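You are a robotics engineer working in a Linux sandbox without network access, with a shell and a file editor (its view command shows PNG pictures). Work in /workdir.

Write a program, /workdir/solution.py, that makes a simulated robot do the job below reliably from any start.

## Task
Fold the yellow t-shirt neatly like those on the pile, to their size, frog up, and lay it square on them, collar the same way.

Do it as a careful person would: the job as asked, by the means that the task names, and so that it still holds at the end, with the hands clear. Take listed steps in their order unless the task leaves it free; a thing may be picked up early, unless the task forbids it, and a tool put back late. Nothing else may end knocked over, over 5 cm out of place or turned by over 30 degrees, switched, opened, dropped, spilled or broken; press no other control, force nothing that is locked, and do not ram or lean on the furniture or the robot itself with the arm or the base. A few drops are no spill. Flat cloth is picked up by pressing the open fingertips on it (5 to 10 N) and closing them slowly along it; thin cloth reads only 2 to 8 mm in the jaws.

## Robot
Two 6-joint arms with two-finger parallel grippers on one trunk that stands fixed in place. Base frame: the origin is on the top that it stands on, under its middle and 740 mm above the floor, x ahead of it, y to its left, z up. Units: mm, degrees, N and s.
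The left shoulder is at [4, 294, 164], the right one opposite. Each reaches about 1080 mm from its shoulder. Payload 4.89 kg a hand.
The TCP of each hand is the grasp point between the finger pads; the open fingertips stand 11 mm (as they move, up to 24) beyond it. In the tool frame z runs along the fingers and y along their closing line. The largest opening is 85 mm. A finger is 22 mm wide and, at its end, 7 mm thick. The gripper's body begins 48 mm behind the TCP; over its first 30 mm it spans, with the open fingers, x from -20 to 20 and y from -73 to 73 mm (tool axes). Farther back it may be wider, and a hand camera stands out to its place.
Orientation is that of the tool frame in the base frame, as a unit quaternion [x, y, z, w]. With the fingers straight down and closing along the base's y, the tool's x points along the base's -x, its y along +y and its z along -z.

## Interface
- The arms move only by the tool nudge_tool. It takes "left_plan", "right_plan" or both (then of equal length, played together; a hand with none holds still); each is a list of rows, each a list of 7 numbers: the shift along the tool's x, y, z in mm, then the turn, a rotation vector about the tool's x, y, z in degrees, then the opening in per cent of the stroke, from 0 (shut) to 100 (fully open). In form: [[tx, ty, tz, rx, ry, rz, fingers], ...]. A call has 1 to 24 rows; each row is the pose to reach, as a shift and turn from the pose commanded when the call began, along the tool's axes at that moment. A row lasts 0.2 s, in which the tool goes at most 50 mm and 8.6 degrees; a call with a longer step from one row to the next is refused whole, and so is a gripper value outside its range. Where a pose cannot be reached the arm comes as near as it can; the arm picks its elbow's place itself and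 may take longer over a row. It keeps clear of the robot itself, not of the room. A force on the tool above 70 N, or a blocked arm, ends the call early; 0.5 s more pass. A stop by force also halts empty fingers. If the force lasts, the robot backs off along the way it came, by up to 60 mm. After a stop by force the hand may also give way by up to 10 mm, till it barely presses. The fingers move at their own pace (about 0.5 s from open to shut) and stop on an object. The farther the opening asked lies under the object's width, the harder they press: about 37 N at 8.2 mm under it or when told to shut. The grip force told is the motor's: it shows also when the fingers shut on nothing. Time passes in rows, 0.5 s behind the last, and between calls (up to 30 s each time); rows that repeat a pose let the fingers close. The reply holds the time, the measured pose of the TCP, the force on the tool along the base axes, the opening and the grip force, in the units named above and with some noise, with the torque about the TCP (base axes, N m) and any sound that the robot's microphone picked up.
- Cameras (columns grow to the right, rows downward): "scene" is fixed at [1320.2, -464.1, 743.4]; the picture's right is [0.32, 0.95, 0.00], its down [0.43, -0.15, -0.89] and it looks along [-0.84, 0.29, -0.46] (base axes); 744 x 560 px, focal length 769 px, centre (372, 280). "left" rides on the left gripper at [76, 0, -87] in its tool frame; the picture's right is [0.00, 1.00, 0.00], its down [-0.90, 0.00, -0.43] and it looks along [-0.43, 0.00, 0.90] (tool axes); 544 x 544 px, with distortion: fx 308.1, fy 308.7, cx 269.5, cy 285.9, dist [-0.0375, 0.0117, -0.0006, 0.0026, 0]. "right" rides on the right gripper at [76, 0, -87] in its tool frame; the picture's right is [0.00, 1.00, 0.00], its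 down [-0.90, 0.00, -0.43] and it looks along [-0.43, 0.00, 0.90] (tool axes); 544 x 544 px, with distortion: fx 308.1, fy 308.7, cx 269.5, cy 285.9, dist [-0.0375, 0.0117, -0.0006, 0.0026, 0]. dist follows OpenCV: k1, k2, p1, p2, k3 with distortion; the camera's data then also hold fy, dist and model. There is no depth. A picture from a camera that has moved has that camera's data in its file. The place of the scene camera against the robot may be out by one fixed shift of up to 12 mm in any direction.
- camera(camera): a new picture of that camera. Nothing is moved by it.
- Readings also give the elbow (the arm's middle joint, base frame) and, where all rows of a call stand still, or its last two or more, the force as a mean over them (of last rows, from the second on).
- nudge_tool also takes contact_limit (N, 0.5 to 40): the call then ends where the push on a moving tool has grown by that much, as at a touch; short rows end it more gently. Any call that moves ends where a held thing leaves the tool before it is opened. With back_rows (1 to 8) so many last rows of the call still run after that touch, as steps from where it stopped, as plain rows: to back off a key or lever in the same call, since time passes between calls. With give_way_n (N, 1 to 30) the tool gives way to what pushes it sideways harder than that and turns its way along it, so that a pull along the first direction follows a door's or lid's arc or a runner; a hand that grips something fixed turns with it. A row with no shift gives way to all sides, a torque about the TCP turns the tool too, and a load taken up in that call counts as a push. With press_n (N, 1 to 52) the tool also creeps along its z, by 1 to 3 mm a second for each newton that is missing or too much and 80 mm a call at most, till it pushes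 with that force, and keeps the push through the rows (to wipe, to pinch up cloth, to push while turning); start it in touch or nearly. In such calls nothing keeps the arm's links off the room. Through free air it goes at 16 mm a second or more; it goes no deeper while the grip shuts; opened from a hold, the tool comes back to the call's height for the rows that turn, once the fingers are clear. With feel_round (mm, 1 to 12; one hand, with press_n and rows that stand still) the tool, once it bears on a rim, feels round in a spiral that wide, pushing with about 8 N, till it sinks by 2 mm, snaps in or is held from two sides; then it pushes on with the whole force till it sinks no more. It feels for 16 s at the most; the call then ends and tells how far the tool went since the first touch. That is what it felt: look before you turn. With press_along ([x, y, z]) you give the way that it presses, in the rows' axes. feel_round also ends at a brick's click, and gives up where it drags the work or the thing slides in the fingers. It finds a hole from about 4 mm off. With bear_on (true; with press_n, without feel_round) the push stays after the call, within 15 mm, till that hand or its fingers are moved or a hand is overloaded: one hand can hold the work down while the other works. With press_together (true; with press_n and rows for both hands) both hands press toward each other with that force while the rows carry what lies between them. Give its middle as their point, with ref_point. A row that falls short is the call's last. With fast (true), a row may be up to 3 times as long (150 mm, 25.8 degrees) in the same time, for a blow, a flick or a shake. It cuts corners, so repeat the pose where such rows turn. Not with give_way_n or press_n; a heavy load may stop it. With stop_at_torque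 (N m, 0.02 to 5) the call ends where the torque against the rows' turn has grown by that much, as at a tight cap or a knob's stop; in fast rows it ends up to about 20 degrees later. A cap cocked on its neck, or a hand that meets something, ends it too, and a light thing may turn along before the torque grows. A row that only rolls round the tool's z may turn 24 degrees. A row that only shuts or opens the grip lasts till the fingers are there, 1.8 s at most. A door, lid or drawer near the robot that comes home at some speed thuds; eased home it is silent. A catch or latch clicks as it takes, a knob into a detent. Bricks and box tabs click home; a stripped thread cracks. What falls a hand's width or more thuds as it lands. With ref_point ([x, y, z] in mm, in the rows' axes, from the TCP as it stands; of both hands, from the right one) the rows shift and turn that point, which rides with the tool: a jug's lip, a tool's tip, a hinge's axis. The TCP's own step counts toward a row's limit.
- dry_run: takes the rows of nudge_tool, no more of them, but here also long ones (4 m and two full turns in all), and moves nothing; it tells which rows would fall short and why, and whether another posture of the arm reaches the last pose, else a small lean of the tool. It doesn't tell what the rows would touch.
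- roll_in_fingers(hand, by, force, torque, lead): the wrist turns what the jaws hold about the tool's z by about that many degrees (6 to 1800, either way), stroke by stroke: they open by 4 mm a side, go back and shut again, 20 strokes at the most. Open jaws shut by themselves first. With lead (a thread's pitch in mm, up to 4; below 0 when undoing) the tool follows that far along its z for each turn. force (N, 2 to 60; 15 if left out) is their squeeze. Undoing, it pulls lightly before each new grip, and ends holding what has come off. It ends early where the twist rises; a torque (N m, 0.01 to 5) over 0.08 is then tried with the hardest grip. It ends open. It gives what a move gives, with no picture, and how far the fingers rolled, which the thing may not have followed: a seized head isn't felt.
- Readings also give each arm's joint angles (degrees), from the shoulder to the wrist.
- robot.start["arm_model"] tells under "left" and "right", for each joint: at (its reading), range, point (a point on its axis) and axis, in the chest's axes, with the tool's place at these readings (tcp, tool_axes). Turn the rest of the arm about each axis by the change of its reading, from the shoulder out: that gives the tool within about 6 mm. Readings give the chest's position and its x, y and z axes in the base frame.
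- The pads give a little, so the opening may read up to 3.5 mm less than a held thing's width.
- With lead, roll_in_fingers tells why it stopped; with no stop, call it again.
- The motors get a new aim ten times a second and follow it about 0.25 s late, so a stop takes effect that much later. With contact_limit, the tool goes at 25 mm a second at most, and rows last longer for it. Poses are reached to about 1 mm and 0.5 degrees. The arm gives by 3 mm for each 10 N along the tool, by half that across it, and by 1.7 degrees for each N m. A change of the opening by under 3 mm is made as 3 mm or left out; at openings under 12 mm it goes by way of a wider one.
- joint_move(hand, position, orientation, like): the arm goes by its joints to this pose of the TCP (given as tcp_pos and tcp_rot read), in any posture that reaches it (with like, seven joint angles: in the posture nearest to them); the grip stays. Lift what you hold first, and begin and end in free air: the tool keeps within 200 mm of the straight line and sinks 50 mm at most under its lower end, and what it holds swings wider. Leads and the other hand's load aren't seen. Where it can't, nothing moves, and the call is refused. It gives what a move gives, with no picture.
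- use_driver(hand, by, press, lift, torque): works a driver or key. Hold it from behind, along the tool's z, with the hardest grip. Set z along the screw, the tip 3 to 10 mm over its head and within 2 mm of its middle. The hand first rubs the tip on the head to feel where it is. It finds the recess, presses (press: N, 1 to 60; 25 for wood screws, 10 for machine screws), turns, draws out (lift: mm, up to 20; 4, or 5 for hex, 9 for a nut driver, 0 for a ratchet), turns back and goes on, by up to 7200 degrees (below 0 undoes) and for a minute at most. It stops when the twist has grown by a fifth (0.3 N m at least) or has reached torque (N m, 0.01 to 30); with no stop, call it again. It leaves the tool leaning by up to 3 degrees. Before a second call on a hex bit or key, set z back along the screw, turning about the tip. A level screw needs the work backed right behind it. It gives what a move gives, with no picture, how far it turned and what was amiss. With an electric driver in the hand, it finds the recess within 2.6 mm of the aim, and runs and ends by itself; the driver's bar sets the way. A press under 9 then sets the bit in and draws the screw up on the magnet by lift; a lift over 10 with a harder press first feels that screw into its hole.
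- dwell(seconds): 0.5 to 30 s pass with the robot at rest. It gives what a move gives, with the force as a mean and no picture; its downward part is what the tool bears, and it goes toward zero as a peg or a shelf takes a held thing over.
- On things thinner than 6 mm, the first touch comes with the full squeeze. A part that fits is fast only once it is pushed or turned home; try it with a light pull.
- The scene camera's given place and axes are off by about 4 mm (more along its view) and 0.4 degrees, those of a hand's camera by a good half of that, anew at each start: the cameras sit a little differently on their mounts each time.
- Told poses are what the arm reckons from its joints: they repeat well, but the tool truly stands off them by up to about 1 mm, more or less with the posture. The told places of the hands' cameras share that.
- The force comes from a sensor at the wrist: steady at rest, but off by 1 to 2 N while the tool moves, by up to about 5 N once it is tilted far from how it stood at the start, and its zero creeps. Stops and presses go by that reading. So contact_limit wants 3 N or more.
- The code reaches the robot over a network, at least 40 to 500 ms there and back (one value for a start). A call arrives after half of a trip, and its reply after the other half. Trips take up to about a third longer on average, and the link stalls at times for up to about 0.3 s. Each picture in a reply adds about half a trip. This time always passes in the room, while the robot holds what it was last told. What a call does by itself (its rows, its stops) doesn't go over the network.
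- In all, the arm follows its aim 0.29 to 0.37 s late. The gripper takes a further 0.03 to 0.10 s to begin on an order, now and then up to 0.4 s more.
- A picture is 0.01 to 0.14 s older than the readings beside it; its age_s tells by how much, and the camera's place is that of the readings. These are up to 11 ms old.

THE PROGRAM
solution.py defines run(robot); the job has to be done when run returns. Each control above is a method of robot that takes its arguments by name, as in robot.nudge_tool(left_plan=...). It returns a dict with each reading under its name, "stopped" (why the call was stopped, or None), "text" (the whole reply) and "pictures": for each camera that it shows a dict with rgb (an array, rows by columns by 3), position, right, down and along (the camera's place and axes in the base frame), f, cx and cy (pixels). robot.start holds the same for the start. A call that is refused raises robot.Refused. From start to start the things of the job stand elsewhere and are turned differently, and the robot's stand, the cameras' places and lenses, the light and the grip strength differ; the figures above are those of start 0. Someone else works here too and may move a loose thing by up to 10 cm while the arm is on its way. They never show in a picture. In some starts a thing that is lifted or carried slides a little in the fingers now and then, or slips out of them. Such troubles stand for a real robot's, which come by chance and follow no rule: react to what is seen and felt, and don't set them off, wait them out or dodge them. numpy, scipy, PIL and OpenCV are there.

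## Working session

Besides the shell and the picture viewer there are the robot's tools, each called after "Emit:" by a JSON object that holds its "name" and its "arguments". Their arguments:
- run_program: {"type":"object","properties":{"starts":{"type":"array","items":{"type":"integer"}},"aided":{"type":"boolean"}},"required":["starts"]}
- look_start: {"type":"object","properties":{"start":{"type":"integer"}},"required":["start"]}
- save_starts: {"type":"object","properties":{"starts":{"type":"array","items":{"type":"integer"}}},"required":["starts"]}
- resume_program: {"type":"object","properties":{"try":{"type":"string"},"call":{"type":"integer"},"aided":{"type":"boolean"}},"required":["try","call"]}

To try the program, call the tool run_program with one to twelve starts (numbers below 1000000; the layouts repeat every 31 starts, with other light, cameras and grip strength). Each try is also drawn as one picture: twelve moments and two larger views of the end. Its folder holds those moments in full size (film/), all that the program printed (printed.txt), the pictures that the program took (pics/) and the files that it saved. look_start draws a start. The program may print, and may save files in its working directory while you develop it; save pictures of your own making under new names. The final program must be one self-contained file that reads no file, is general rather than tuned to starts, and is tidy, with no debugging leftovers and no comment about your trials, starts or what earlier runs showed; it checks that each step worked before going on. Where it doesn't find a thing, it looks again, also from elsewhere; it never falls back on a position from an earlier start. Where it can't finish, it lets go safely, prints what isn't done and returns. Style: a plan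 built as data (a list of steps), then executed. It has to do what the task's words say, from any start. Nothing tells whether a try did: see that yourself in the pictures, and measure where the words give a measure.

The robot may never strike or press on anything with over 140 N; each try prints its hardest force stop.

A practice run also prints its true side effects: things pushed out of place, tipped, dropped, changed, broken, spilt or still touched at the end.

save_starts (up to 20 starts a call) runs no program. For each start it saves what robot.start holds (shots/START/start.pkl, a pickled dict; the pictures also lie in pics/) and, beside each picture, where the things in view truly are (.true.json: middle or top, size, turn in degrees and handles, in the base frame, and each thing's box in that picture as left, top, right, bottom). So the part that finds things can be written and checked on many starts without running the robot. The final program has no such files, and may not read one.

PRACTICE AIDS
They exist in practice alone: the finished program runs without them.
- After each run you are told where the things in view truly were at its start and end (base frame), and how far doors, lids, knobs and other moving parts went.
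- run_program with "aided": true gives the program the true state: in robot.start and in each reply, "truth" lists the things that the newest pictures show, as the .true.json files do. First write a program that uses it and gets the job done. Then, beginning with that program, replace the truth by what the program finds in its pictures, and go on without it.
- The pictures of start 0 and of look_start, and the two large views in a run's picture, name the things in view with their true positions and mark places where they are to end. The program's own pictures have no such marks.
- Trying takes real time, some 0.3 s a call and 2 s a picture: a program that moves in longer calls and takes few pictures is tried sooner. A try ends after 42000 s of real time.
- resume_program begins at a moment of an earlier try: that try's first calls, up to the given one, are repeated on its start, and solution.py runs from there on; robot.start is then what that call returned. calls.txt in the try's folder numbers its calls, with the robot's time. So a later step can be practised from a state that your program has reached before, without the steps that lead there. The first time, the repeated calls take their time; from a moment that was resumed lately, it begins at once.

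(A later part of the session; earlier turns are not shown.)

```bash
cd /workdir && wc -l dev/*.py && cat dev/core.py
```

```text
    21 dev/body.py
   364 dev/core.py
    29 dev/devwrap.py
    25 dev/dry.py
    35 dev/dry2.py
    34 dev/dry3.py
    24 dev/dry4.py
    20 dev/dry5.py
    15 dev/e1.py
    32 dev/e2.py
    42 dev/e3.py
    28 dev/e4.py
    49 dev/e5.py
    14 dev/e6.py
    36 dev/fake.py
   115 dev/handle.py
   410 dev/job.py
   275 dev/job8.py
     1 dev/keys.py
    19 dev/kin.py
     9 dev/ld.py
    65 dev/lib0.py
     9 dev/main.py
    19 dev/onpile.py
    63 dev/plan.py
    33 dev/r1.py
    29 dev/r2.py
     7 dev/r3.py
    33 dev/rx.py
    44 dev/seq.py
    21 dev/show.py
    14 dev/smoke.py
    20 dev/steps.py
    65 dev/t.py
    15 dev/vis0.py
   238 dev/vision.py
    12 dev/why.py
     9 dev/zoom.py
  2293 total
import itertools
import re
from dataclasses import dataclass, replace
from functools import partial
from typing import Callable

import cv2
import numpy as np
from scipy import ndimage, optimize
from scipy.spatial.transform import Rotation

HANDS = ("left", "right")
SIDE = {"left": 1.0, "right": -1.0}
DOWN = np.diag([-1.0, 1.0, -1.0])
UP = np.array([0.0, 0.0, 1.0])
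TIP = 24.0            # shut fingertips beyond the TCP
STROKE = 85.0
FINGER = 7.0          # a fingertip's thickness
OPENING = 32.0        # a pinch starts from this opening
WALL = 550.0          # the hands stay over their own table, and so do the elbows where a wall stands
LOW = 310.0           # what stands on a table ahead may be this high
MOST_LEAN = 64.0
ROW_MM, ROW_DEG, CALL_ROWS = 48.0, 8.0, 18


class Setback(Exception):
    """A move did not go as planned."""


# ---------------------------------------------------------------- geometry

def unit(v):
    v = np.asarray(v, float)
    return v / max(np.linalg.norm(v), 1e-9)


def heading(v):
    return float(np.degrees(np.arctan2(v[1], v[0])))


def direction(angle):
    return np.array([np.cos(np.radians(angle)), np.sin(np.radians(angle))])


def across(v):
    return np.array([-v[1], v[0]])


def wrap(angle, period=360.0):
    return (angle + period / 2) % period - period / 2


def at(xy, z):
    return np.array([xy[0], xy[1], z], float)


def tool_axes(yaw, lean):
    """Tool frames for yaws and leans (degrees that the wrist leans along x and y)."""
    lean = np.atleast_2d(lean)
    tilt = Rotation.from_rotvec(np.c_[-lean[:, 1], lean[:, 0], np.zeros(len(lean))], degrees=True)
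    return (tilt * Rotation.from_rotvec(np.multiply.outer(yaw, UP), degrees=True)).as_matrix() @ DOWN


def tcp_offset(axes, opening):
    """From the place between the fingertips, at the height of their lowest corner, to the TCP."""
    dip = 11 * np.abs(axes[..., 2, 0]) + (opening / 2 + FINGER) * np.abs(axes[..., 2, 1])
    return np.multiply.outer(dip, UP) - TIP * axes[..., 2]


def yaw_and_lean(axes):
    back = -axes[:, 2]
    lean = unit(back[:2]) * np.degrees(np.arccos(np.clip(back[2], -1, 1)))
    level = DOWN @ tool_axes(0.0, lean)[0].T @ axes
    return heading(-level[:2, 0]), lean


# ---------------------------------------------------------------- arm model

TOOL_BALLS = np.array([[0, 0, -185, 48], [0, 0, -130, 52], [0, 0, -75, 40], [0, 42, -50, 24],
                       [0, -42, -50, 24], [82, 0, -110, 30], [-38, 0, -85, 24], [0, 0, -260, 50]], float)
RADII = np.r_[92, 88, 58, 62, 72, 76, 66, 50, 52, 60, 56, 48, TOOL_BALLS[:, 3], 16, 16]
ELBOW, WRIST = 6, 9
MAST = np.array([[25, 0, 65, 47]] + [[-0.24 * z + 12, 0, z, 22] for z in range(130, 900, 50)], float)


@dataclass
class Space:
    """How far each elbow may go to its side, and how far ahead the arms may go low down."""
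    side: dict
    front: float = 2000.0


def gaps(a, radii_a, b, radii_b):
    """Least gap between two sets of balls, for each pose of the first."""
    apart = np.linalg.norm(a[:, :, None] - b, axis=-1)
    return (apart - radii_a[:, None] - radii_b).min(axis=(1, 2))


def arm_balls(hand, tip, yaw, lean, opening, space):
    """Balls that cover the arm in these tool poses, and its room (mm) to each of its limits."""
    s = SIDE[hand]
    base = np.array([60.0, 420.0 * s, 164.0])
    axes = tool_axes(yaw, lean)
    z = axes[:, :, 2]
    tcp = tip - TIP * z
    hub = tcp - 242 * z - base
    radius = np.hypot(hub[:, 0], hub[:, 1])
    turn = np.arctan2(hub[:, 1], hub[:, 0]) + s * np.arcsin(134 / np.maximum(radius, 135))
    out = np.c_[np.cos(turn), np.sin(turn), np.zeros(len(turn))]
    inward = -s * np.cross(UP, out)
    link = -s * np.cross(z, inward)
    link /= np.linalg.norm(link, axis=1, keepdims=True)
    wrist = hub - 100 * link
    far, high = (wrist * out).sum(1), wrist[:, 2]
    span = np.hypot(far, high)
    bend = np.arccos(np.clip((span ** 2 - 425 ** 2 - 392 ** 2) / (2 * 425 * 392), -1, 1))
    rise = np.arctan2(far, high) - np.arctan2(392 * np.sin(bend), 425 + 392 * np.cos(bend))
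    roll = np.degrees(np.arctan2((np.cross(link, -axes[:, :, 0]) * z).sum(1), -(link * axes[:, :, 0]).sum(1)))
    upright_roll = np.degrees(turn) - yaw
    roll = upright_roll + wrap(roll - upright_roll)
    upper = 425 * (np.sin(rise)[:, None] * out + np.cos(rise)[:, None] * UP)
    elbow = upper + 7 * inward
    knuckle = wrist - 127 * inward
    links = [0 * upper - 100 * UP] + [138 * inward + upper * t for t in np.linspace(0, 1, 5)]
    links += [elbow + (knuckle - elbow) * t for t in np.linspace(0, 1, 4)] + [wrist, hub]
    tool = np.r_[TOOL_BALLS[:, :3], [[0, sign * (opening / 2 + FINGER), 0] for sign in (1, -1)]]
    balls = np.concatenate([np.stack(links, 1) + base, tcp[:, None] + tool @ axes.transpose(0, 2, 1)], 1)
    wide = np.abs(balls[:, :, 1])
    room = np.stack([
        805 - span, span - 168, radius - 178, 3 * (168 - np.abs(roll)),
        np.maximum(space.front - balls[:, :, 0] - RADII, balls[:, :, 2] - RADII - LOW).min(1),
        space.side[hand] - 72 - wide[:, [ELBOW, WRIST]].max(1),
        (WALL - wide[:, WRIST + 1:] - RADII[WRIST + 1:]).min(1),
        (balls[:, WRIST:-2, 2] - RADII[WRIST:-2]).min(1) + 10,
        gaps(balls[:, 1:], RADII[1:], MAST[:, :3], MAST[:, 3]) - 5,
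        gaps(balls[:, WRIST + 1:], RADII[WRIST + 1:], balls[:, None, :4], RADII[:4]) - 8], 1)
    return balls, room


def crowding(room, comfort=12.0):
    return (np.maximum(comfort - room, 0) ** 2).sum(-1)


# ---------------------------------------------------------------- motion

@dataclass
class Way:
    """A waypoint of one hand: fingertip place, yaw, opening (mm), lean, and how far the lean may differ."""
    tip: np.ndarray
    yaw: float
    opening: float
    lean: tuple = (0.0, 0.0)
    slack: float = MOST_LEAN
    level: bool = False       # keep both fingertips at one height
    speed: float = ROW_MM

    def vector(self):
        return np.r_[self.tip, self.yaw, self.opening, self.lean]

    def leans(self):
        if self.level:
            return self.lean + np.arange(-(self.slack // 5), self.slack // 5 + 1)[:, None] * 5 * direction(self.yaw)
        steps = np.arange(-(self.slack // 9), self.slack // 9 + 1) * 9
        grid = np.stack(np.meshgrid(steps, steps), -1).reshape(-1, 2)
        grid = self.lean + grid[np.hypot(*grid.T) <= self.slack]
        return grid[np.hypot(*grid.T) <= MOST_LEAN]


def refine(paths, fineness=1):
    """Cuts the hands' paths into short parts; returns the nodes and where the given waypoints lie among them."""
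    nodes = {hand: [path[0]] for hand, path in paths.items()}
    marks = [0]
    for k in range(1, len(paths["left"])):
        steps = [np.abs(path[k].vector() - path[k - 1].vector()) for path in paths.values()]
        parts = fineness * (1 + int(max(max(np.linalg.norm(step[:3]) / 90, step[3] / 28) for step in steps)))
        for hand, path in paths.items():
            a, b = path[k - 1], path[k]
            for t in np.arange(1, parts) / parts:
                v = a.vector() + t * (b.vector() - a.vector())
                free = MOST_LEAN if v[2] > 110 and max(a.slack, b.slack) > 0 else max(a.slack, b.slack)
                nodes[hand].append(Way(v[:3], v[3], v[4], v[5:], free, speed=b.speed))
            nodes[hand].append(b)
        marks.append(marks[-1] + parts)
    return nodes, marks


def gap_between(balls, others):
    return gaps(balls[:, 1:], RADII[1:], others[..., 1:, :], RADII[1:]) - 8


def room_along(poses, space):
    """For each of a run of poses of both hands, the arms' room to each of their limits."""
    (left, left_room), (right, right_room) = (
        arm_balls(hand, poses[hand][:, :3], poses[hand][:, 3], poses[hand][:, 5:], poses[hand][-1, 4], space) for hand in HANDS)
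    return np.c_[left_room, right_room, gap_between(left, right[:, None])]


def choose_leans(nodes, space, largest_step=180.0):
    """Leans the tools along their paths so that both arms keep clear; returns the poses and how awkward they are."""
    options = {}
    for hand, ways in nodes.items():
        options[hand] = []
        for way in ways:
            leans = way.leans()
            balls, room = arm_balls(hand, way.tip, way.yaw, leans, way.opening, space)
            options[hand].append((leans, balls, crowding(room) + 0.05 * ((leans - way.lean) ** 2).sum(1)))
    chosen, costs = {}, {}
    for hand, other in (HANDS, HANDS[::-1]) * 2:
        total, links = np.zeros(1), []
        for k, (leans, balls, cost) in enumerate(options[hand]):
            if other in chosen:
                cost = cost + crowding(gap_between(balls, options[other][k][1][chosen[other][k]])[:, None])
            change = np.linalg.norm(options[hand][max(k - 1, 0)][0][:, None] - leans, axis=-1)
            step = total[:, None] + 0.1 * change ** 2 + 100 * np.maximum(change - largest_step, 0) ** 2
            links.append(step.argmin(0))
            total = step.min(0) + cost
        picks, costs[hand] = [int(total.argmin())], total.min()
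        for link in links[:0:-1]:
            picks.append(int(link[picks[-1]]))
        chosen[hand] = picks[::-1]
    poses = {hand: np.array([replace(way, lean=option[0][i]).vector()
                             for way, option, i in zip(nodes[hand], options[hand], chosen[hand])]) for hand in HANDS}
    return poses, sum(costs.values())


class Arms:
    """Moves both hands through waypoints given in the base frame."""

    def __init__(self, robot):
        self.robot = robot
        self.reading = robot.start
        self.space = Space(dict.fromkeys(HANDS, WALL))
        self.pose = {}
        for hand in HANDS:
            self.pose[hand] = Way(np.zeros(3), 0.0, 0.0 if self.reading[hand + "_finger_force"] > 5 else self.width(hand))
            self.follow(hand, True)

    def width(self, hand):
        return float(self.reading[hand + "_gripper_width"])

    def force(self, hand):
        return np.array(self.reading[hand + "_force"])

    def holds(self, hand):
        return self.width(hand) > 0.8

    def follow(self, hand, turned):
        """Brings the commanded pose, which the rows count from, in line with the reading."""
        way = self.pose[hand]
        axes = Rotation.from_quat(self.reading[hand + "_tcp_rot"]).as_matrix()
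        yaw, lean = yaw_and_lean(axes)
        if turned or max(abs(wrap(yaw - way.yaw)), *np.abs(lean - way.lean)) > 2:
            way = replace(way, yaw=way.yaw + wrap(yaw - way.yaw), lean=lean)
        axes = tool_axes(way.yaw, way.lean)[0]
        push = -self.force(hand) @ axes[:, 2]
        tcp = np.array(self.reading[hand + "_tcp_pos"]) + axes[:, 2] * (0.3 * push if push > 3 else 0)
        self.pose[hand] = replace(way, tip=tcp - tcp_offset(axes, way.opening))

    def here(self, hand):
        return replace(self.pose[hand], slack=0.0, level=False, speed=ROW_MM)

    def plan(self, paths, upto=None, fineness=1):
        """Rows (pose vectors) for each hand up to a waypoint, the arms' least room, and how awkward the paths are."""
        count = len(next(iter(paths.values())))
        full = {hand: [self.here(hand)] + list(paths.get(hand, [self.here(hand)] * count)) for hand in HANDS}
        nodes, marks = refine(full, fineness)
        poses, cost = choose_leans(nodes, self.space, 180.0 if fineness == 1 else 14.0)
        effort = np.zeros(marks[-1])
        for hand in paths:
            change = np.diff(poses[hand], axis=0)
            twist = (across(poses[hand][1:, 5:].T) * change[:, 5:].T).sum(0) / 110
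            turn = np.hypot(np.abs(change[:, 3]) + np.abs(twist), np.hypot(*change[:, 5:].T))
            shift = np.linalg.norm(change[:, :3], axis=1) + 0.8 * np.hypot(*change[:, 5:].T)
            effort = np.maximum.reduce([effort, turn / (ROW_DEG - 0.5), np.abs(change[:, 4]) / 40,
                                        shift / [way.speed for way in nodes[hand][1:]]])
        clock = np.r_[0, np.cumsum(effort + 1e-3)]
        times = np.concatenate([[0]] + [np.linspace(clock[a], clock[b], int(clock[b] - clock[a]) + 2)[1:]
                                        for a, b in zip(marks, marks[1:][:upto])])
        rows = {hand: np.stack([np.interp(times, clock, column) for column in poses[hand].T], 1) for hand in HANDS}
        room = room_along(rows, self.space)
        # a tight start does not count as long as it gets no tighter
        room = np.where(room > room[0] - 3, np.maximum(room, 5), room).min()
        plan = {hand: rows[hand][1:] for hand in paths}, room, cost / fineness + 10 * len(times) + 10 * min(room, 0) ** 2
        if room < -6 and fineness == 1:
            return max(plan, self.plan(paths, upto, 3), key=lambda option: option[1])
        return plan

    def relative(self, hand, poses):
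        """Pose vectors as rows that count from the hand's commanded pose."""
        way = self.pose[hand]
        start = tool_axes(way.yaw, way.lean)[0]
        axes = tool_axes(poses[:, 3], poses[:, 5:])
        shifts = (poses[:, :3] + tcp_offset(axes, poses[:, 4]) - way.tip - tcp_offset(start, way.opening)) @ start
        turns = Rotation.from_matrix(start.T @ axes).as_rotvec(degrees=True)
        return np.c_[shifts, turns, np.clip(poses[:, 4] / STROKE * 100, 0, 100)].round(3)

    def call(self, rows, **options):
        """Plays rows in one call; returns why it was stopped, if it was, and how many of the rows were played."""
        plans = {hand: self.relative(hand, poses) for hand, poses in rows.items()}
        leads = int(max(max(np.linalg.norm(plan[0, :3]) / 49.5, np.linalg.norm(plan[0, 3:6]) / 8.5) for plan in plans.values()))
        shares = np.c_[np.outer(np.arange(1, leads + 1) / (leads + 1), np.ones(6)), np.ones(leads)]
        played = len(next(iter(rows.values())))
        try:
            self.reading = self.robot.nudge_tool(
                **{hand + "_plan": np.r_[shares * plan[0], plan].tolist() for hand, plan in plans.items()}, **options)
            stopped = self.reading["stopped"]
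        except self.robot.Refused as refusal:
            self.reading = self.robot.dwell(seconds=0.5)
            stopped = str(refusal)
        short = re.search(r"out of reach.*?row (\d+)", self.reading["text"])
        if short:
            played = int(np.clip(int(short[1]) - leads, 1, played))
        for hand, poses in rows.items():
            v = poses[played - 1]
            shut = stopped and self.width(hand) < 15
            self.pose[hand] = Way(v[:3], v[3], 0.0 if shut else v[4], v[5:])
            self.follow(hand, bool(stopped or short))
            if not stopped and not options and np.linalg.norm(self.pose[hand].tip - v[:3]) > 40:
                stopped = "the %s hand fell short" % hand
        return stopped, played

    def send(self, rows, **options):
        """Plays rows, going on past those that the arms only come near to; returns why they were stopped, if they were."""
        left, stopped = np.arange(len(next(iter(rows.values())))), None
        while len(left) and not stopped:
            part = np.array_split(left, -(-len(left) // CALL_ROWS))[0]
            stopped, played = self.call({hand: poses[part] for hand, poses in rows.items()}, **options)
            left = left[played:]
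        return stopped

    def pinch(self, hands, force, waits=3, quick=False):
        """Presses the open fingers on the cloth and shuts them in place."""
        rows = {}
        for hand in hands:
            way = self.pose[hand]
            axes = tool_axes(way.yaw, way.lean)[0]
            shut = replace(way, tip=way.tip + (not quick) * (tcp_offset(axes, way.opening) - tcp_offset(axes, 0.0)), opening=0.0)
            rows[hand] = np.array([way.vector()] * waits + [shut.vector()])
        self.send(rows, press_n=force)

    def play(self, plan, **options):
        rows, room, _ = plan
        if room < -15:
            raise Setback("the arms have no room for a move")
        stopped = self.send(rows, **options)
        if stopped and not ("contact_limit" in options and "as was asked" in stopped):
            raise Setback(stopped)

    def move(self, paths, upto=None, **options):
        self.play(self.plan(paths, upto), **options)

    def travel(self, paths):
        """Takes the empty hands to their paths and along them, one after the other where that gives more room."""
        plans = [self.plan(paths)]
        if plans[0][1] < 5:
            for first, second in (HANDS, HANDS[::-1]):
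                waiting = replace(self.here(second), slack=45.0 if self.pose[second].tip[2] > 60 else 0.0)
                plans.append(self.plan({first: paths[first][:1] + paths[first], second: [waiting] + paths[second]}))
            home = {hand: [Way(np.array([430.0, 290 * SIDE[hand], 300.0]), 0.0, self.pose[hand].opening)] for hand in HANDS}
            plans.append(self.plan({hand: home[hand] + paths[hand] for hand in HANDS}))
        self.play(min(plans, key=lambda plan: plan[2]))

    def picture(self, camera):
        return self.robot.camera(camera=camera)["pictures"][camera]
```

```bash
cd /workdir && cat dev/vision.py
```

```text
# ---------------------------------------------------------------- vision

SHIRT_LENGTH, SHIRT_WIDTH = 428.0, 302.0
FOLDED_LENGTH, FOLDED_WIDTH = 214.0, 182.0
FROG_BELOW_MIDDLE, FROG_SLANT = 46.0, 1.5
PILE_HEIGHT = 42.0
# half the outline of the spread shirt, up from the hem and out from the middle
SHIRT = np.array([[0, 151], [110, 151], [232, 152], [225, 180], [303, 243], [380, 132], [428, 52]], float)
PX = 2.0
ORIGIN = np.array([-20.0, -540.0])
GRID = ORIGIN + PX * np.stack(np.meshgrid(np.arange(410), np.arange(540), indexing="ij"), -1)


def sample(image, points, outside=0.0):
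    return ndimage.map_coordinates(image.astype(float), np.moveaxis((points - ORIGIN) / PX, -1, 0),
                                   order=1, cval=outside)


def paint(polygon):
    mask = np.zeros(GRID.shape[:2], np.uint8)
    cv2.fillPoly(mask, [np.round((polygon - ORIGIN) / PX)[:, ::-1].astype(np.int32)], 1)
    return mask > 0


def grow(mask, mm):
    return cv2.distanceTransform((~mask).astype(np.uint8), cv2.DIST_L2, 5) <= mm / PX


def pieces(mask, least):
    """The connected parts of a mask that cover at least so many square millimetres, largest first."""
    labels, _ = ndimage.label(mask)
    areas = np.bincount(labels.ravel())[1:] * PX ** 2
    return [labels == i + 1 for i in np.argsort(-areas) if areas[i] >= least]


class TopView:
    """A hand camera's picture laid out on a level plane, with the colours taken relative to the table's."""

    def __init__(self, picture, height):
        self.picture, self.eye, self.height = picture, np.array(picture["position"], float), height
        rgb, self.seen = self.pixels(GRID)
        middle = rgb[self.seen & (np.abs(GRID[..., 0] - 330) < 200) & (np.abs(GRID[..., 1]) < 480)]
        blueness = middle[:, 2] / middle.sum(1)
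        self.colour = rgb / np.median(middle[blueness > np.percentile(blueness, 85) - 0.04], axis=0)
        red, green, blue = cv2.GaussianBlur(self.colour, (0, 0), 0.7).transpose(2, 0, 1)
        yellow = (blue < 0.7 * green) & (green > 0.76 * red) & (green - blue > 0.14)
        self.frog = self.seen & (green > 1.2 * red) & (green > 1.25 * blue) & (green > 0.3)
        self.water = self.seen & (green > 1.25 * red) & (blue > 1.2 * red) & (green > 0.4) & grow(yellow, 25)
        cloth = self.seen & (yellow | self.frog | self.water | grow(self.frog, 30) & (green > 1.2 * red)) & (GRID[..., 0] > 10) & (np.abs(GRID[..., 1]) < 530)
        self.cloth = ndimage.binary_fill_holes(ndimage.binary_closing(ndimage.binary_opening(cloth), iterations=2))

    def pixels(self, points):
        """The colours at a grid of places on the plane, and which of them the picture shows."""
        camera = self.picture
        rays = np.dstack([points, np.full(points.shape[:2], self.height)]) - self.eye
        depth = np.maximum(rays @ camera["along"], 1.0)
        u, v = rays @ camera["right"] / depth, rays @ camera["down"] / depth
        k1, k2, p1, p2, k3 = camera.get("dist", np.zeros(5))
        r = np.minimum(u * u + v * v, 2)
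        gain = 1 + r * (k1 + r * (k2 + r * k3))
        column = camera["f"] * (u * gain + 2 * p1 * u * v + p2 * (r + 2 * u * u)) + camera["cx"]
        row = camera.get("fy", camera["f"]) * (v * gain + p1 * (r + 2 * v * v) + 2 * p2 * u * v) + camera["cy"]
        image = np.asarray(camera["rgb"], np.float32)
        fingers = (v > 0.55) | (v > 0.125) & (np.abs(u) > 0.3) & (np.abs(u) < 0.3 + 1.6 * v)
        seen = (r < 2) & (row > 1) & (column > 1) & (column < image.shape[1] - 2) & ~fingers
        return cv2.remap(image, column.astype(np.float32), row.astype(np.float32), cv2.INTER_LINEAR) + 1, seen

    def shifted(self, points, height):
        """Where points that stand at another height show in this view."""
        return self.eye[:2] + (points - self.eye[:2]) * (self.eye[2] - self.height) / (self.eye[2] - height)

    def shows_all_of(self, mask):
        return bool(self.seen[grow(mask, 5)].all())

    def add(self, other):
        """Fills in from another view what this one does not show."""
        for name in ("cloth", "frog", "water", "seen"):
            setattr(self, name, getattr(self, name) | getattr(other, name) & ~ndimage.binary_erosion(self.seen, iterations=3))

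    def far_edge(self):
        """How far ahead the bare table reaches."""
        bare = self.seen & ~grow(self.cloth, 25) & (np.abs(GRID[..., 1]) < 440)
        shade = np.log(cv2.GaussianBlur(self.colour, (0, 0), 1.0) + 0.02)
        step = np.abs(shade[6:] - shade[:-6]).max(-1) > 0.13
        both = bare[6:] & bare[:-6]
        edge = ((step & both).sum(1) > 0.65 * both.sum(1)) & (both.sum(1) > 25) & (GRID[3:-3, 0, 0] > 420)
        return float(GRID[3:-3, 0, 0][edge][0]) + 5 if edge.any() else float(GRID[bare][:, 0].max())

    def shows_floor_beyond(self, edge):
        beyond = self.seen & (GRID[..., 0] > edge + 20) & (np.abs(GRID[..., 1]) < 300)
        return beyond.any() and np.median(self.colour[beyond]) < 0.8


@dataclass
class Box:
    """A rectangle: its middle, the heading of its collar end, and its size along and across that."""
    middle: np.ndarray
    angle: float
    length: float
    width: float

    def point(self, along, aside=0.0):
        axis = direction(self.angle)
        return self.middle + np.multiply.outer(along, axis) + np.multiply.outer(aside, across(axis))

    def local(self, points):
        axis = direction(self.angle)
        return (points - self.middle) @ np.stack([axis, across(axis)], 1)

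    def corners(self, margin=0.0):
        return self.point(np.array([1, 1, -1, -1]) * (self.length / 2 + margin),
                          np.array([1, -1, -1, 1]) * (self.width / 2 + margin))

    def distance(self, points):
        over = np.abs(self.local(points)) - [self.length / 2, self.width / 2]
        return np.linalg.norm(np.maximum(over, 0), axis=-1) + np.minimum(over.max(-1), 0)


def outline(mask):
    contours, _ = cv2.findContours(mask.astype(np.uint8), cv2.RETR_EXTERNAL, cv2.CHAIN_APPROX_NONE)
    return ORIGIN + PX * max(contours, key=len)[:, 0, ::-1]


def depth_map(mask):
    """How far each place lies inside a mask (mm; below zero outside)."""
    return PX * (ndimage.distance_transform_edt(mask) - ndimage.distance_transform_edt(~mask))


def find_prints(view):
    """For each whole frog on its water, the folded shirt that it would belong to, and how much of its rim shows there."""
    found = []
    for frog in pieces(ndimage.binary_opening(view.frog, iterations=2), 3500):
        waters = [water for water in pieces(view.water & grow(frog, 26), 600) if (water & grow(frog, 6)).any()]
        if waters and view.shows_all_of(frog | waters[0]):
            middle = GRID[frog].mean(0)
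            angle = heading(middle - GRID[waters[0]].mean(0)) - FROG_SLANT
            box = Box(middle + FROG_BELOW_MIDDLE * direction(angle), angle, FOLDED_LENGTH, FOLDED_WIDTH)
            corners = box.corners()
            rim = corners + np.linspace(0, 1, 12)[:, None, None] * (np.roll(corners, 1, 0) - corners)
            found.append((box, (np.abs(sample(depth_map(view.cloth), rim)) < 12).mean()))
    return found


def find_pile(picture):
    prints = [entry for entry in find_prints(TopView(picture, PILE_HEIGHT)) if entry[1] > 0.5]
    return max(prints, key=lambda entry: entry[1])[0] if prints else None


def footing(inside, spots, closing):
    """How far inside the cloth both open fingers stand."""
    half = (OPENING + FINGER) / 2 * direction(closing).T
    return np.minimum(sample(inside, spots + half), sample(inside, spots - half))


def tip_grip(mask, tip):
    """The spot nearest to a tip of the cloth where both fingers find cloth, and the heading of their closing line."""
    points = GRID[mask]
    pointing = heading(tip - points[np.linalg.norm(points - tip, axis=1) < 60].mean(0))
    depth, shift, turn = (part.ravel() for part in np.meshgrid(np.arange(16, 60, 2), np.arange(-12, 13, 2), [90, 65, 115, 0]))
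    spots = tip - np.outer(depth, direction(pointing)) + np.outer(shift, direction(pointing + 90))
    lacking = np.maximum(4.5 - footing(depth_map(mask), spots, pointing + turn), 0)
    best = (np.hypot(depth, shift) + np.abs(turn - 90) / 8 + 10 * lacking).argmin()
    return spots[best], pointing + turn[best]


def first_footing(mask, outside, inward, least):
    """The first place on the way in from outside that lies at least so far inside the cloth."""
    places = outside + np.outer(np.arange(0, 200), inward)
    return places[np.minimum(sample(depth_map(mask), places), least).argmax()]


def stitching(view, edge):
    """How clearly a dark line runs along a piece of the outline, a hem's width inside it."""
    dips = []
    for part in np.array_split(edge[8:-8], 7):
        along = np.linalg.svd(part - part.mean(0))[2][0]
        along *= np.sign(along @ (part[-1] - part[0]))
        strip = part.mean(0) + np.arange(-18, 19)[:, None, None] * along + np.arange(0, 24)[:, None] * across(along)
        shade = np.log(view.pixels(strip)[0][..., :2].mean(axis=(0, 2)))
        dips.append((np.minimum(shade[:-8], shade[8:]) - shade[4:-4])[4:].max())
    return float(np.median(dips))


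def find_hem(view, mask):
    """The two ends of a straight, stitched edge of a hem's length; the cloth lies to the left of their line."""
    rim = outline(mask)
    count = len(rim)
    back, ahead = (np.roll(rim, k, 0) - rim for k in (10, -10))
    bend = wrap(np.degrees(np.arctan2(ahead[:, 1], ahead[:, 0]) - np.arctan2(-back[:, 1], -back[:, 0])))
    corners = np.flatnonzero((bend > 40) & (bend + np.arange(count) * 1e-6 == ndimage.maximum_filter1d(
        bend + np.arange(count) * 1e-6, 21, mode="wrap")))
    found = []
    for i, j in itertools.permutations(corners, 2):
        edge, chord = np.roll(rim, -i, 0)[:(j - i) % count + 1], rim[j] - rim[i]
        if 255 < np.linalg.norm(chord) < 330 and np.abs((edge - rim[i]) @ across(unit(chord))).max() < 22:
            found.append((stitching(view, edge), rim[i], rim[j]))
    found = sorted((entry for entry in found if entry[0] > 0.04), key=lambda entry: -entry[0])
    return found[0][1:] if found else None


def farthest_pair(mask):
    rim = outline(mask)
    i, j = np.unravel_index(np.linalg.norm(rim[:, None] - rim, axis=-1).argmax(), (len(rim), len(rim)))
    return rim[i], rim[j]


def shirt_points(body, points):
    """Places on a shirt's body, given as in SHIRT."""
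    return body.point(*((points / [SHIRT_LENGTH, SHIRT_WIDTH] - [0.5, 0]) * [body.length, body.width]).T)


def find_body(mask):
    """The shirt's body where its hem and both sides show, and how far its shoulders are off their places."""
    rim, inside = outline(mask), depth_map(mask)
    steps = np.linspace(0, 1, 12)[:, None]
    lines = [a + steps * np.subtract(b, a) for a, b in (((0, 10), (0, 120)), ((30, 151), (190, 151)), ((385, 124), (422, 62)))]
    hem, sides, shoulders = (np.r_[line, line * [1, -1]] for line in lines)

    def misfit(numbers, points):
        return sample(inside, shirt_points(Box(numbers[:2], *numbers[2:]), points), -30)

    guesses = []
    for angle in range(0, 360, 4):
        a, b = (rim[(rim @ direction(angle + turn)).argmax()] for turn in (135, -135))
        width, axis = np.linalg.norm(a - b), across(unit(b - a))
        if 230 < width < 330:
            guesses.append(np.r_[(a + b + axis * SHIRT_LENGTH) / 2, heading(axis), SHIRT_LENGTH, max(width, 280)])
    if not guesses:
        return None, np.inf
    probes = np.r_[hem, sides, shoulders]
    guess = min(guesses, key=lambda numbers: np.minimum(np.abs(misfit(numbers, probes)), 25).mean())
    fit = optimize.least_squares(lambda numbers: np.r_[misfit(numbers, probes), (numbers[3] - SHIRT_LENGTH) / 4],
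                                 guess, loss="soft_l1", f_scale=3.0, max_nfev=40).x
    if np.abs(misfit(fit, np.r_[hem, sides])).mean() > 7 or fit[3] < 270 or not 265 < fit[4] < 335:
        return None, np.inf
    return Box(fit[:2], *fit[2:]), np.abs(misfit(fit, shoulders)).reshape(2, -1).mean(1).max()
```

```bash
cd /workdir && cat dev/handle.py
```

```text
# ---------------------------------------------------------------- handling cloth

PRESS = 7.0
RELEASE_LEAN = 58.0       # the hand leans this far to lay a turned-over edge down flat


@dataclass
class Grip:
    """One hand's part in a carry: where it pinches, the heading of its closing line, and where it goes from there.

    The yaws of the route count from the yaw of the pinch."""
    spot: np.ndarray
    closing: float
    route: list = ()
    top: float = 7.0
    opening: float = OPENING
    lean: tuple = (0.0, 0.0)

    def path(self, yaw):
        """Two waypoints down to the cloth, then the route."""
        down = [Way(at(self.spot, self.top + rise), yaw, self.opening, self.lean, 45.0, self.opening > 0) for rise in (60, 0)]
        return down + [replace(way, yaw=way.yaw + yaw) for way in self.route]


def edge_grip(mask, outside, inward, least=4.5, tilt=5.0, opening=OPENING, top=5.0):
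    """A grip across the edge that is met on the way in from outside, and the place of the cloth under its inner finger."""
    outer = first_footing(mask, outside, inward, least)
    inner = outer + inward * (opening + FINGER)
    return Grip((outer + inner) / 2, heading(inward), (), top, opening, -tilt * inward), inner


def assign(grips, idle, hands, space):
    """Picks the hands and yaws that suit these grips best; returns the arms' room, those hands and the paths of both."""
    options = []
    for order in itertools.permutations(hands, len(grips)):
        for yaws in itertools.product(*([wrap(grip.closing - 90), wrap(grip.closing + 90)] for grip in grips)):
            paths = {hand: grip.path(yaw) for hand, grip, yaw in zip(order, grips, yaws)}
            count = len(paths[order[0]])
            paths = {hand: paths.get(hand, [idle[hand]] * count) for hand in HANDS}
            poses, cost = choose_leans(refine(paths)[0], space)
            options.append((cost + 0.5 * max(np.abs(yaws)), poses, order, paths))
    _, poses, order, paths = min(options, key=lambda option: option[0])
    return room_along(poses, space).min(), order, paths


def span_between(grips):
    """The length of cloth that is left between two pinches."""
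    line = grips[0].spot - grips[1].spot
    return np.linalg.norm(line) - sum(grip.opening / 4 * abs(direction(grip.closing) @ unit(line)) for grip in grips)


def together(grips, route):
    """Two grips that keep the cloth between them taut while their middle follows a route."""
    angle, span = heading(grips[0].spot - grips[1].spot), span_between(grips)
    return [replace(grip, route=[replace(way, tip=way.tip + at(direction(angle + way.yaw), 0) * sign * span / 2) for way in route])
            for grip, sign in zip(grips, (1, -1))]


def hoisting(start, end, height, turn):
    """The route that lifts cloth at one place and hangs it up, turned, over another."""
    return [Way(at(start, 110), 0.0, 0.0)] + [
        Way(at(start + share * (end - start), 110 + (height - 110) * min(1.6 * share, 1)), share * turn, 0.0)
        for share in (0.3, 0.65, 1.0)]


def releasing(end, rest, travel, turn, lean):
    """The route that puts a pinch down at this height, opens it and draws the fingers out along the way it travelled."""
    away = end + travel * (10 + 0.35 * lean)
    return [Way(at(end, rest), turn, 0.0, travel * lean), Way(at(end, rest), turn, 26.0, travel * lean),
            Way(at(away, rest + 20), turn, 26.0, travel * lean), Way(at(away, rest + 75), turn, 26.0, travel * lean * 0.6)]


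def laying(start, end, travel, length, turn, drag):
    """The route that hangs cloth of this length up, lays it down so that it trails behind a place, and lets go."""
    first = end - travel * (length + drag)
    return hoisting(start, first, length + 25, turn) + [
        Way(at(first + travel * 45, length - 20), turn, 0.0),
        Way(at(end - travel * 55, 40), turn, 0.0)] + releasing(end, 5.0, travel, turn, 0.0)


def folding(grip, end, rest):
    """The route that folds a pinched spot over to a place and lets it go at this height."""
    radius, inward = np.linalg.norm(end - grip.spot) / 2, unit(end - grip.spot)
    route = [Way(at(grip.spot + inward * radius * far, radius * high + rest * far / 2 + 4), 0.0, 0.0,
                 inward * RELEASE_LEAN * part + np.multiply(grip.lean, 1 - part))
             for far, high, part in ((0.3, 0.7, 0.25), (1.0, 0.85, 0.6), (1.7, 0.5, 0.9))]
    return route + releasing(end, rest, inward, 0.0, RELEASE_LEAN)


def sweeping(start, end, height):
    """The route that brushes down what stands up between two places, with the fingers trailing."""
    lean = 0.6 * RELEASE_LEAN * unit(end - start)
    return [Way(at(place, height + rise), 0.0, 26.0, lean, speed=speed)
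            for place, rise, speed in ((start, 50, ROW_MM), (start, 0, ROW_MM), (end, 0, 30), (end, 65, ROW_MM))]


def turning_over(start, inward, length, foot, travel):
    """The route that hangs a folded shirt up by its open end, stands its fold on the pile and lays it down from there."""
    turn = wrap(heading(travel) - heading(inward))
    lifted, end = start + inward * length * 0.8, foot + travel * length
    lean, hung = RELEASE_LEAN * travel, length + PILE_HEIGHT
    route = [Way(at(start + inward * 15, 45), 0.0, 0.0, speed=25),
             Way(at(start + inward * 55, length * 0.75), 0.0, 0.0, speed=30),
             Way(at(lifted, hung + 35), 0.0, 0.0, speed=30),
             Way(at((lifted + foot) / 2, hung + 45), turn / 2, 0.0, speed=32),
             Way(at(foot - travel * 10, hung + 35), turn, 0.0, speed=22),
             Way(at(foot, hung + 2), turn, 0.0, speed=15)]
    route += [Way(at(foot + travel * length * far, PILE_HEIGHT + 12 * far + length * high), turn, 0.0, lean * part, 120, speed=25)
              for far, high, part in ((0.35, 0.8, 0.4), (0.75, 0.42, 0.8))]
    return route + [Way(at(end, PILE_HEIGHT + 6), turn, 0.0, lean, 120, speed=20),
                    Way(at(end, PILE_HEIGHT + 5), turn, 30.0, lean, 120),
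                    Way(at(end + travel * 50, PILE_HEIGHT + 12), turn, 30.0, lean, 120, speed=25),
                    Way(at(end + travel * 30, PILE_HEIGHT + 80), turn, 30.0)]
```

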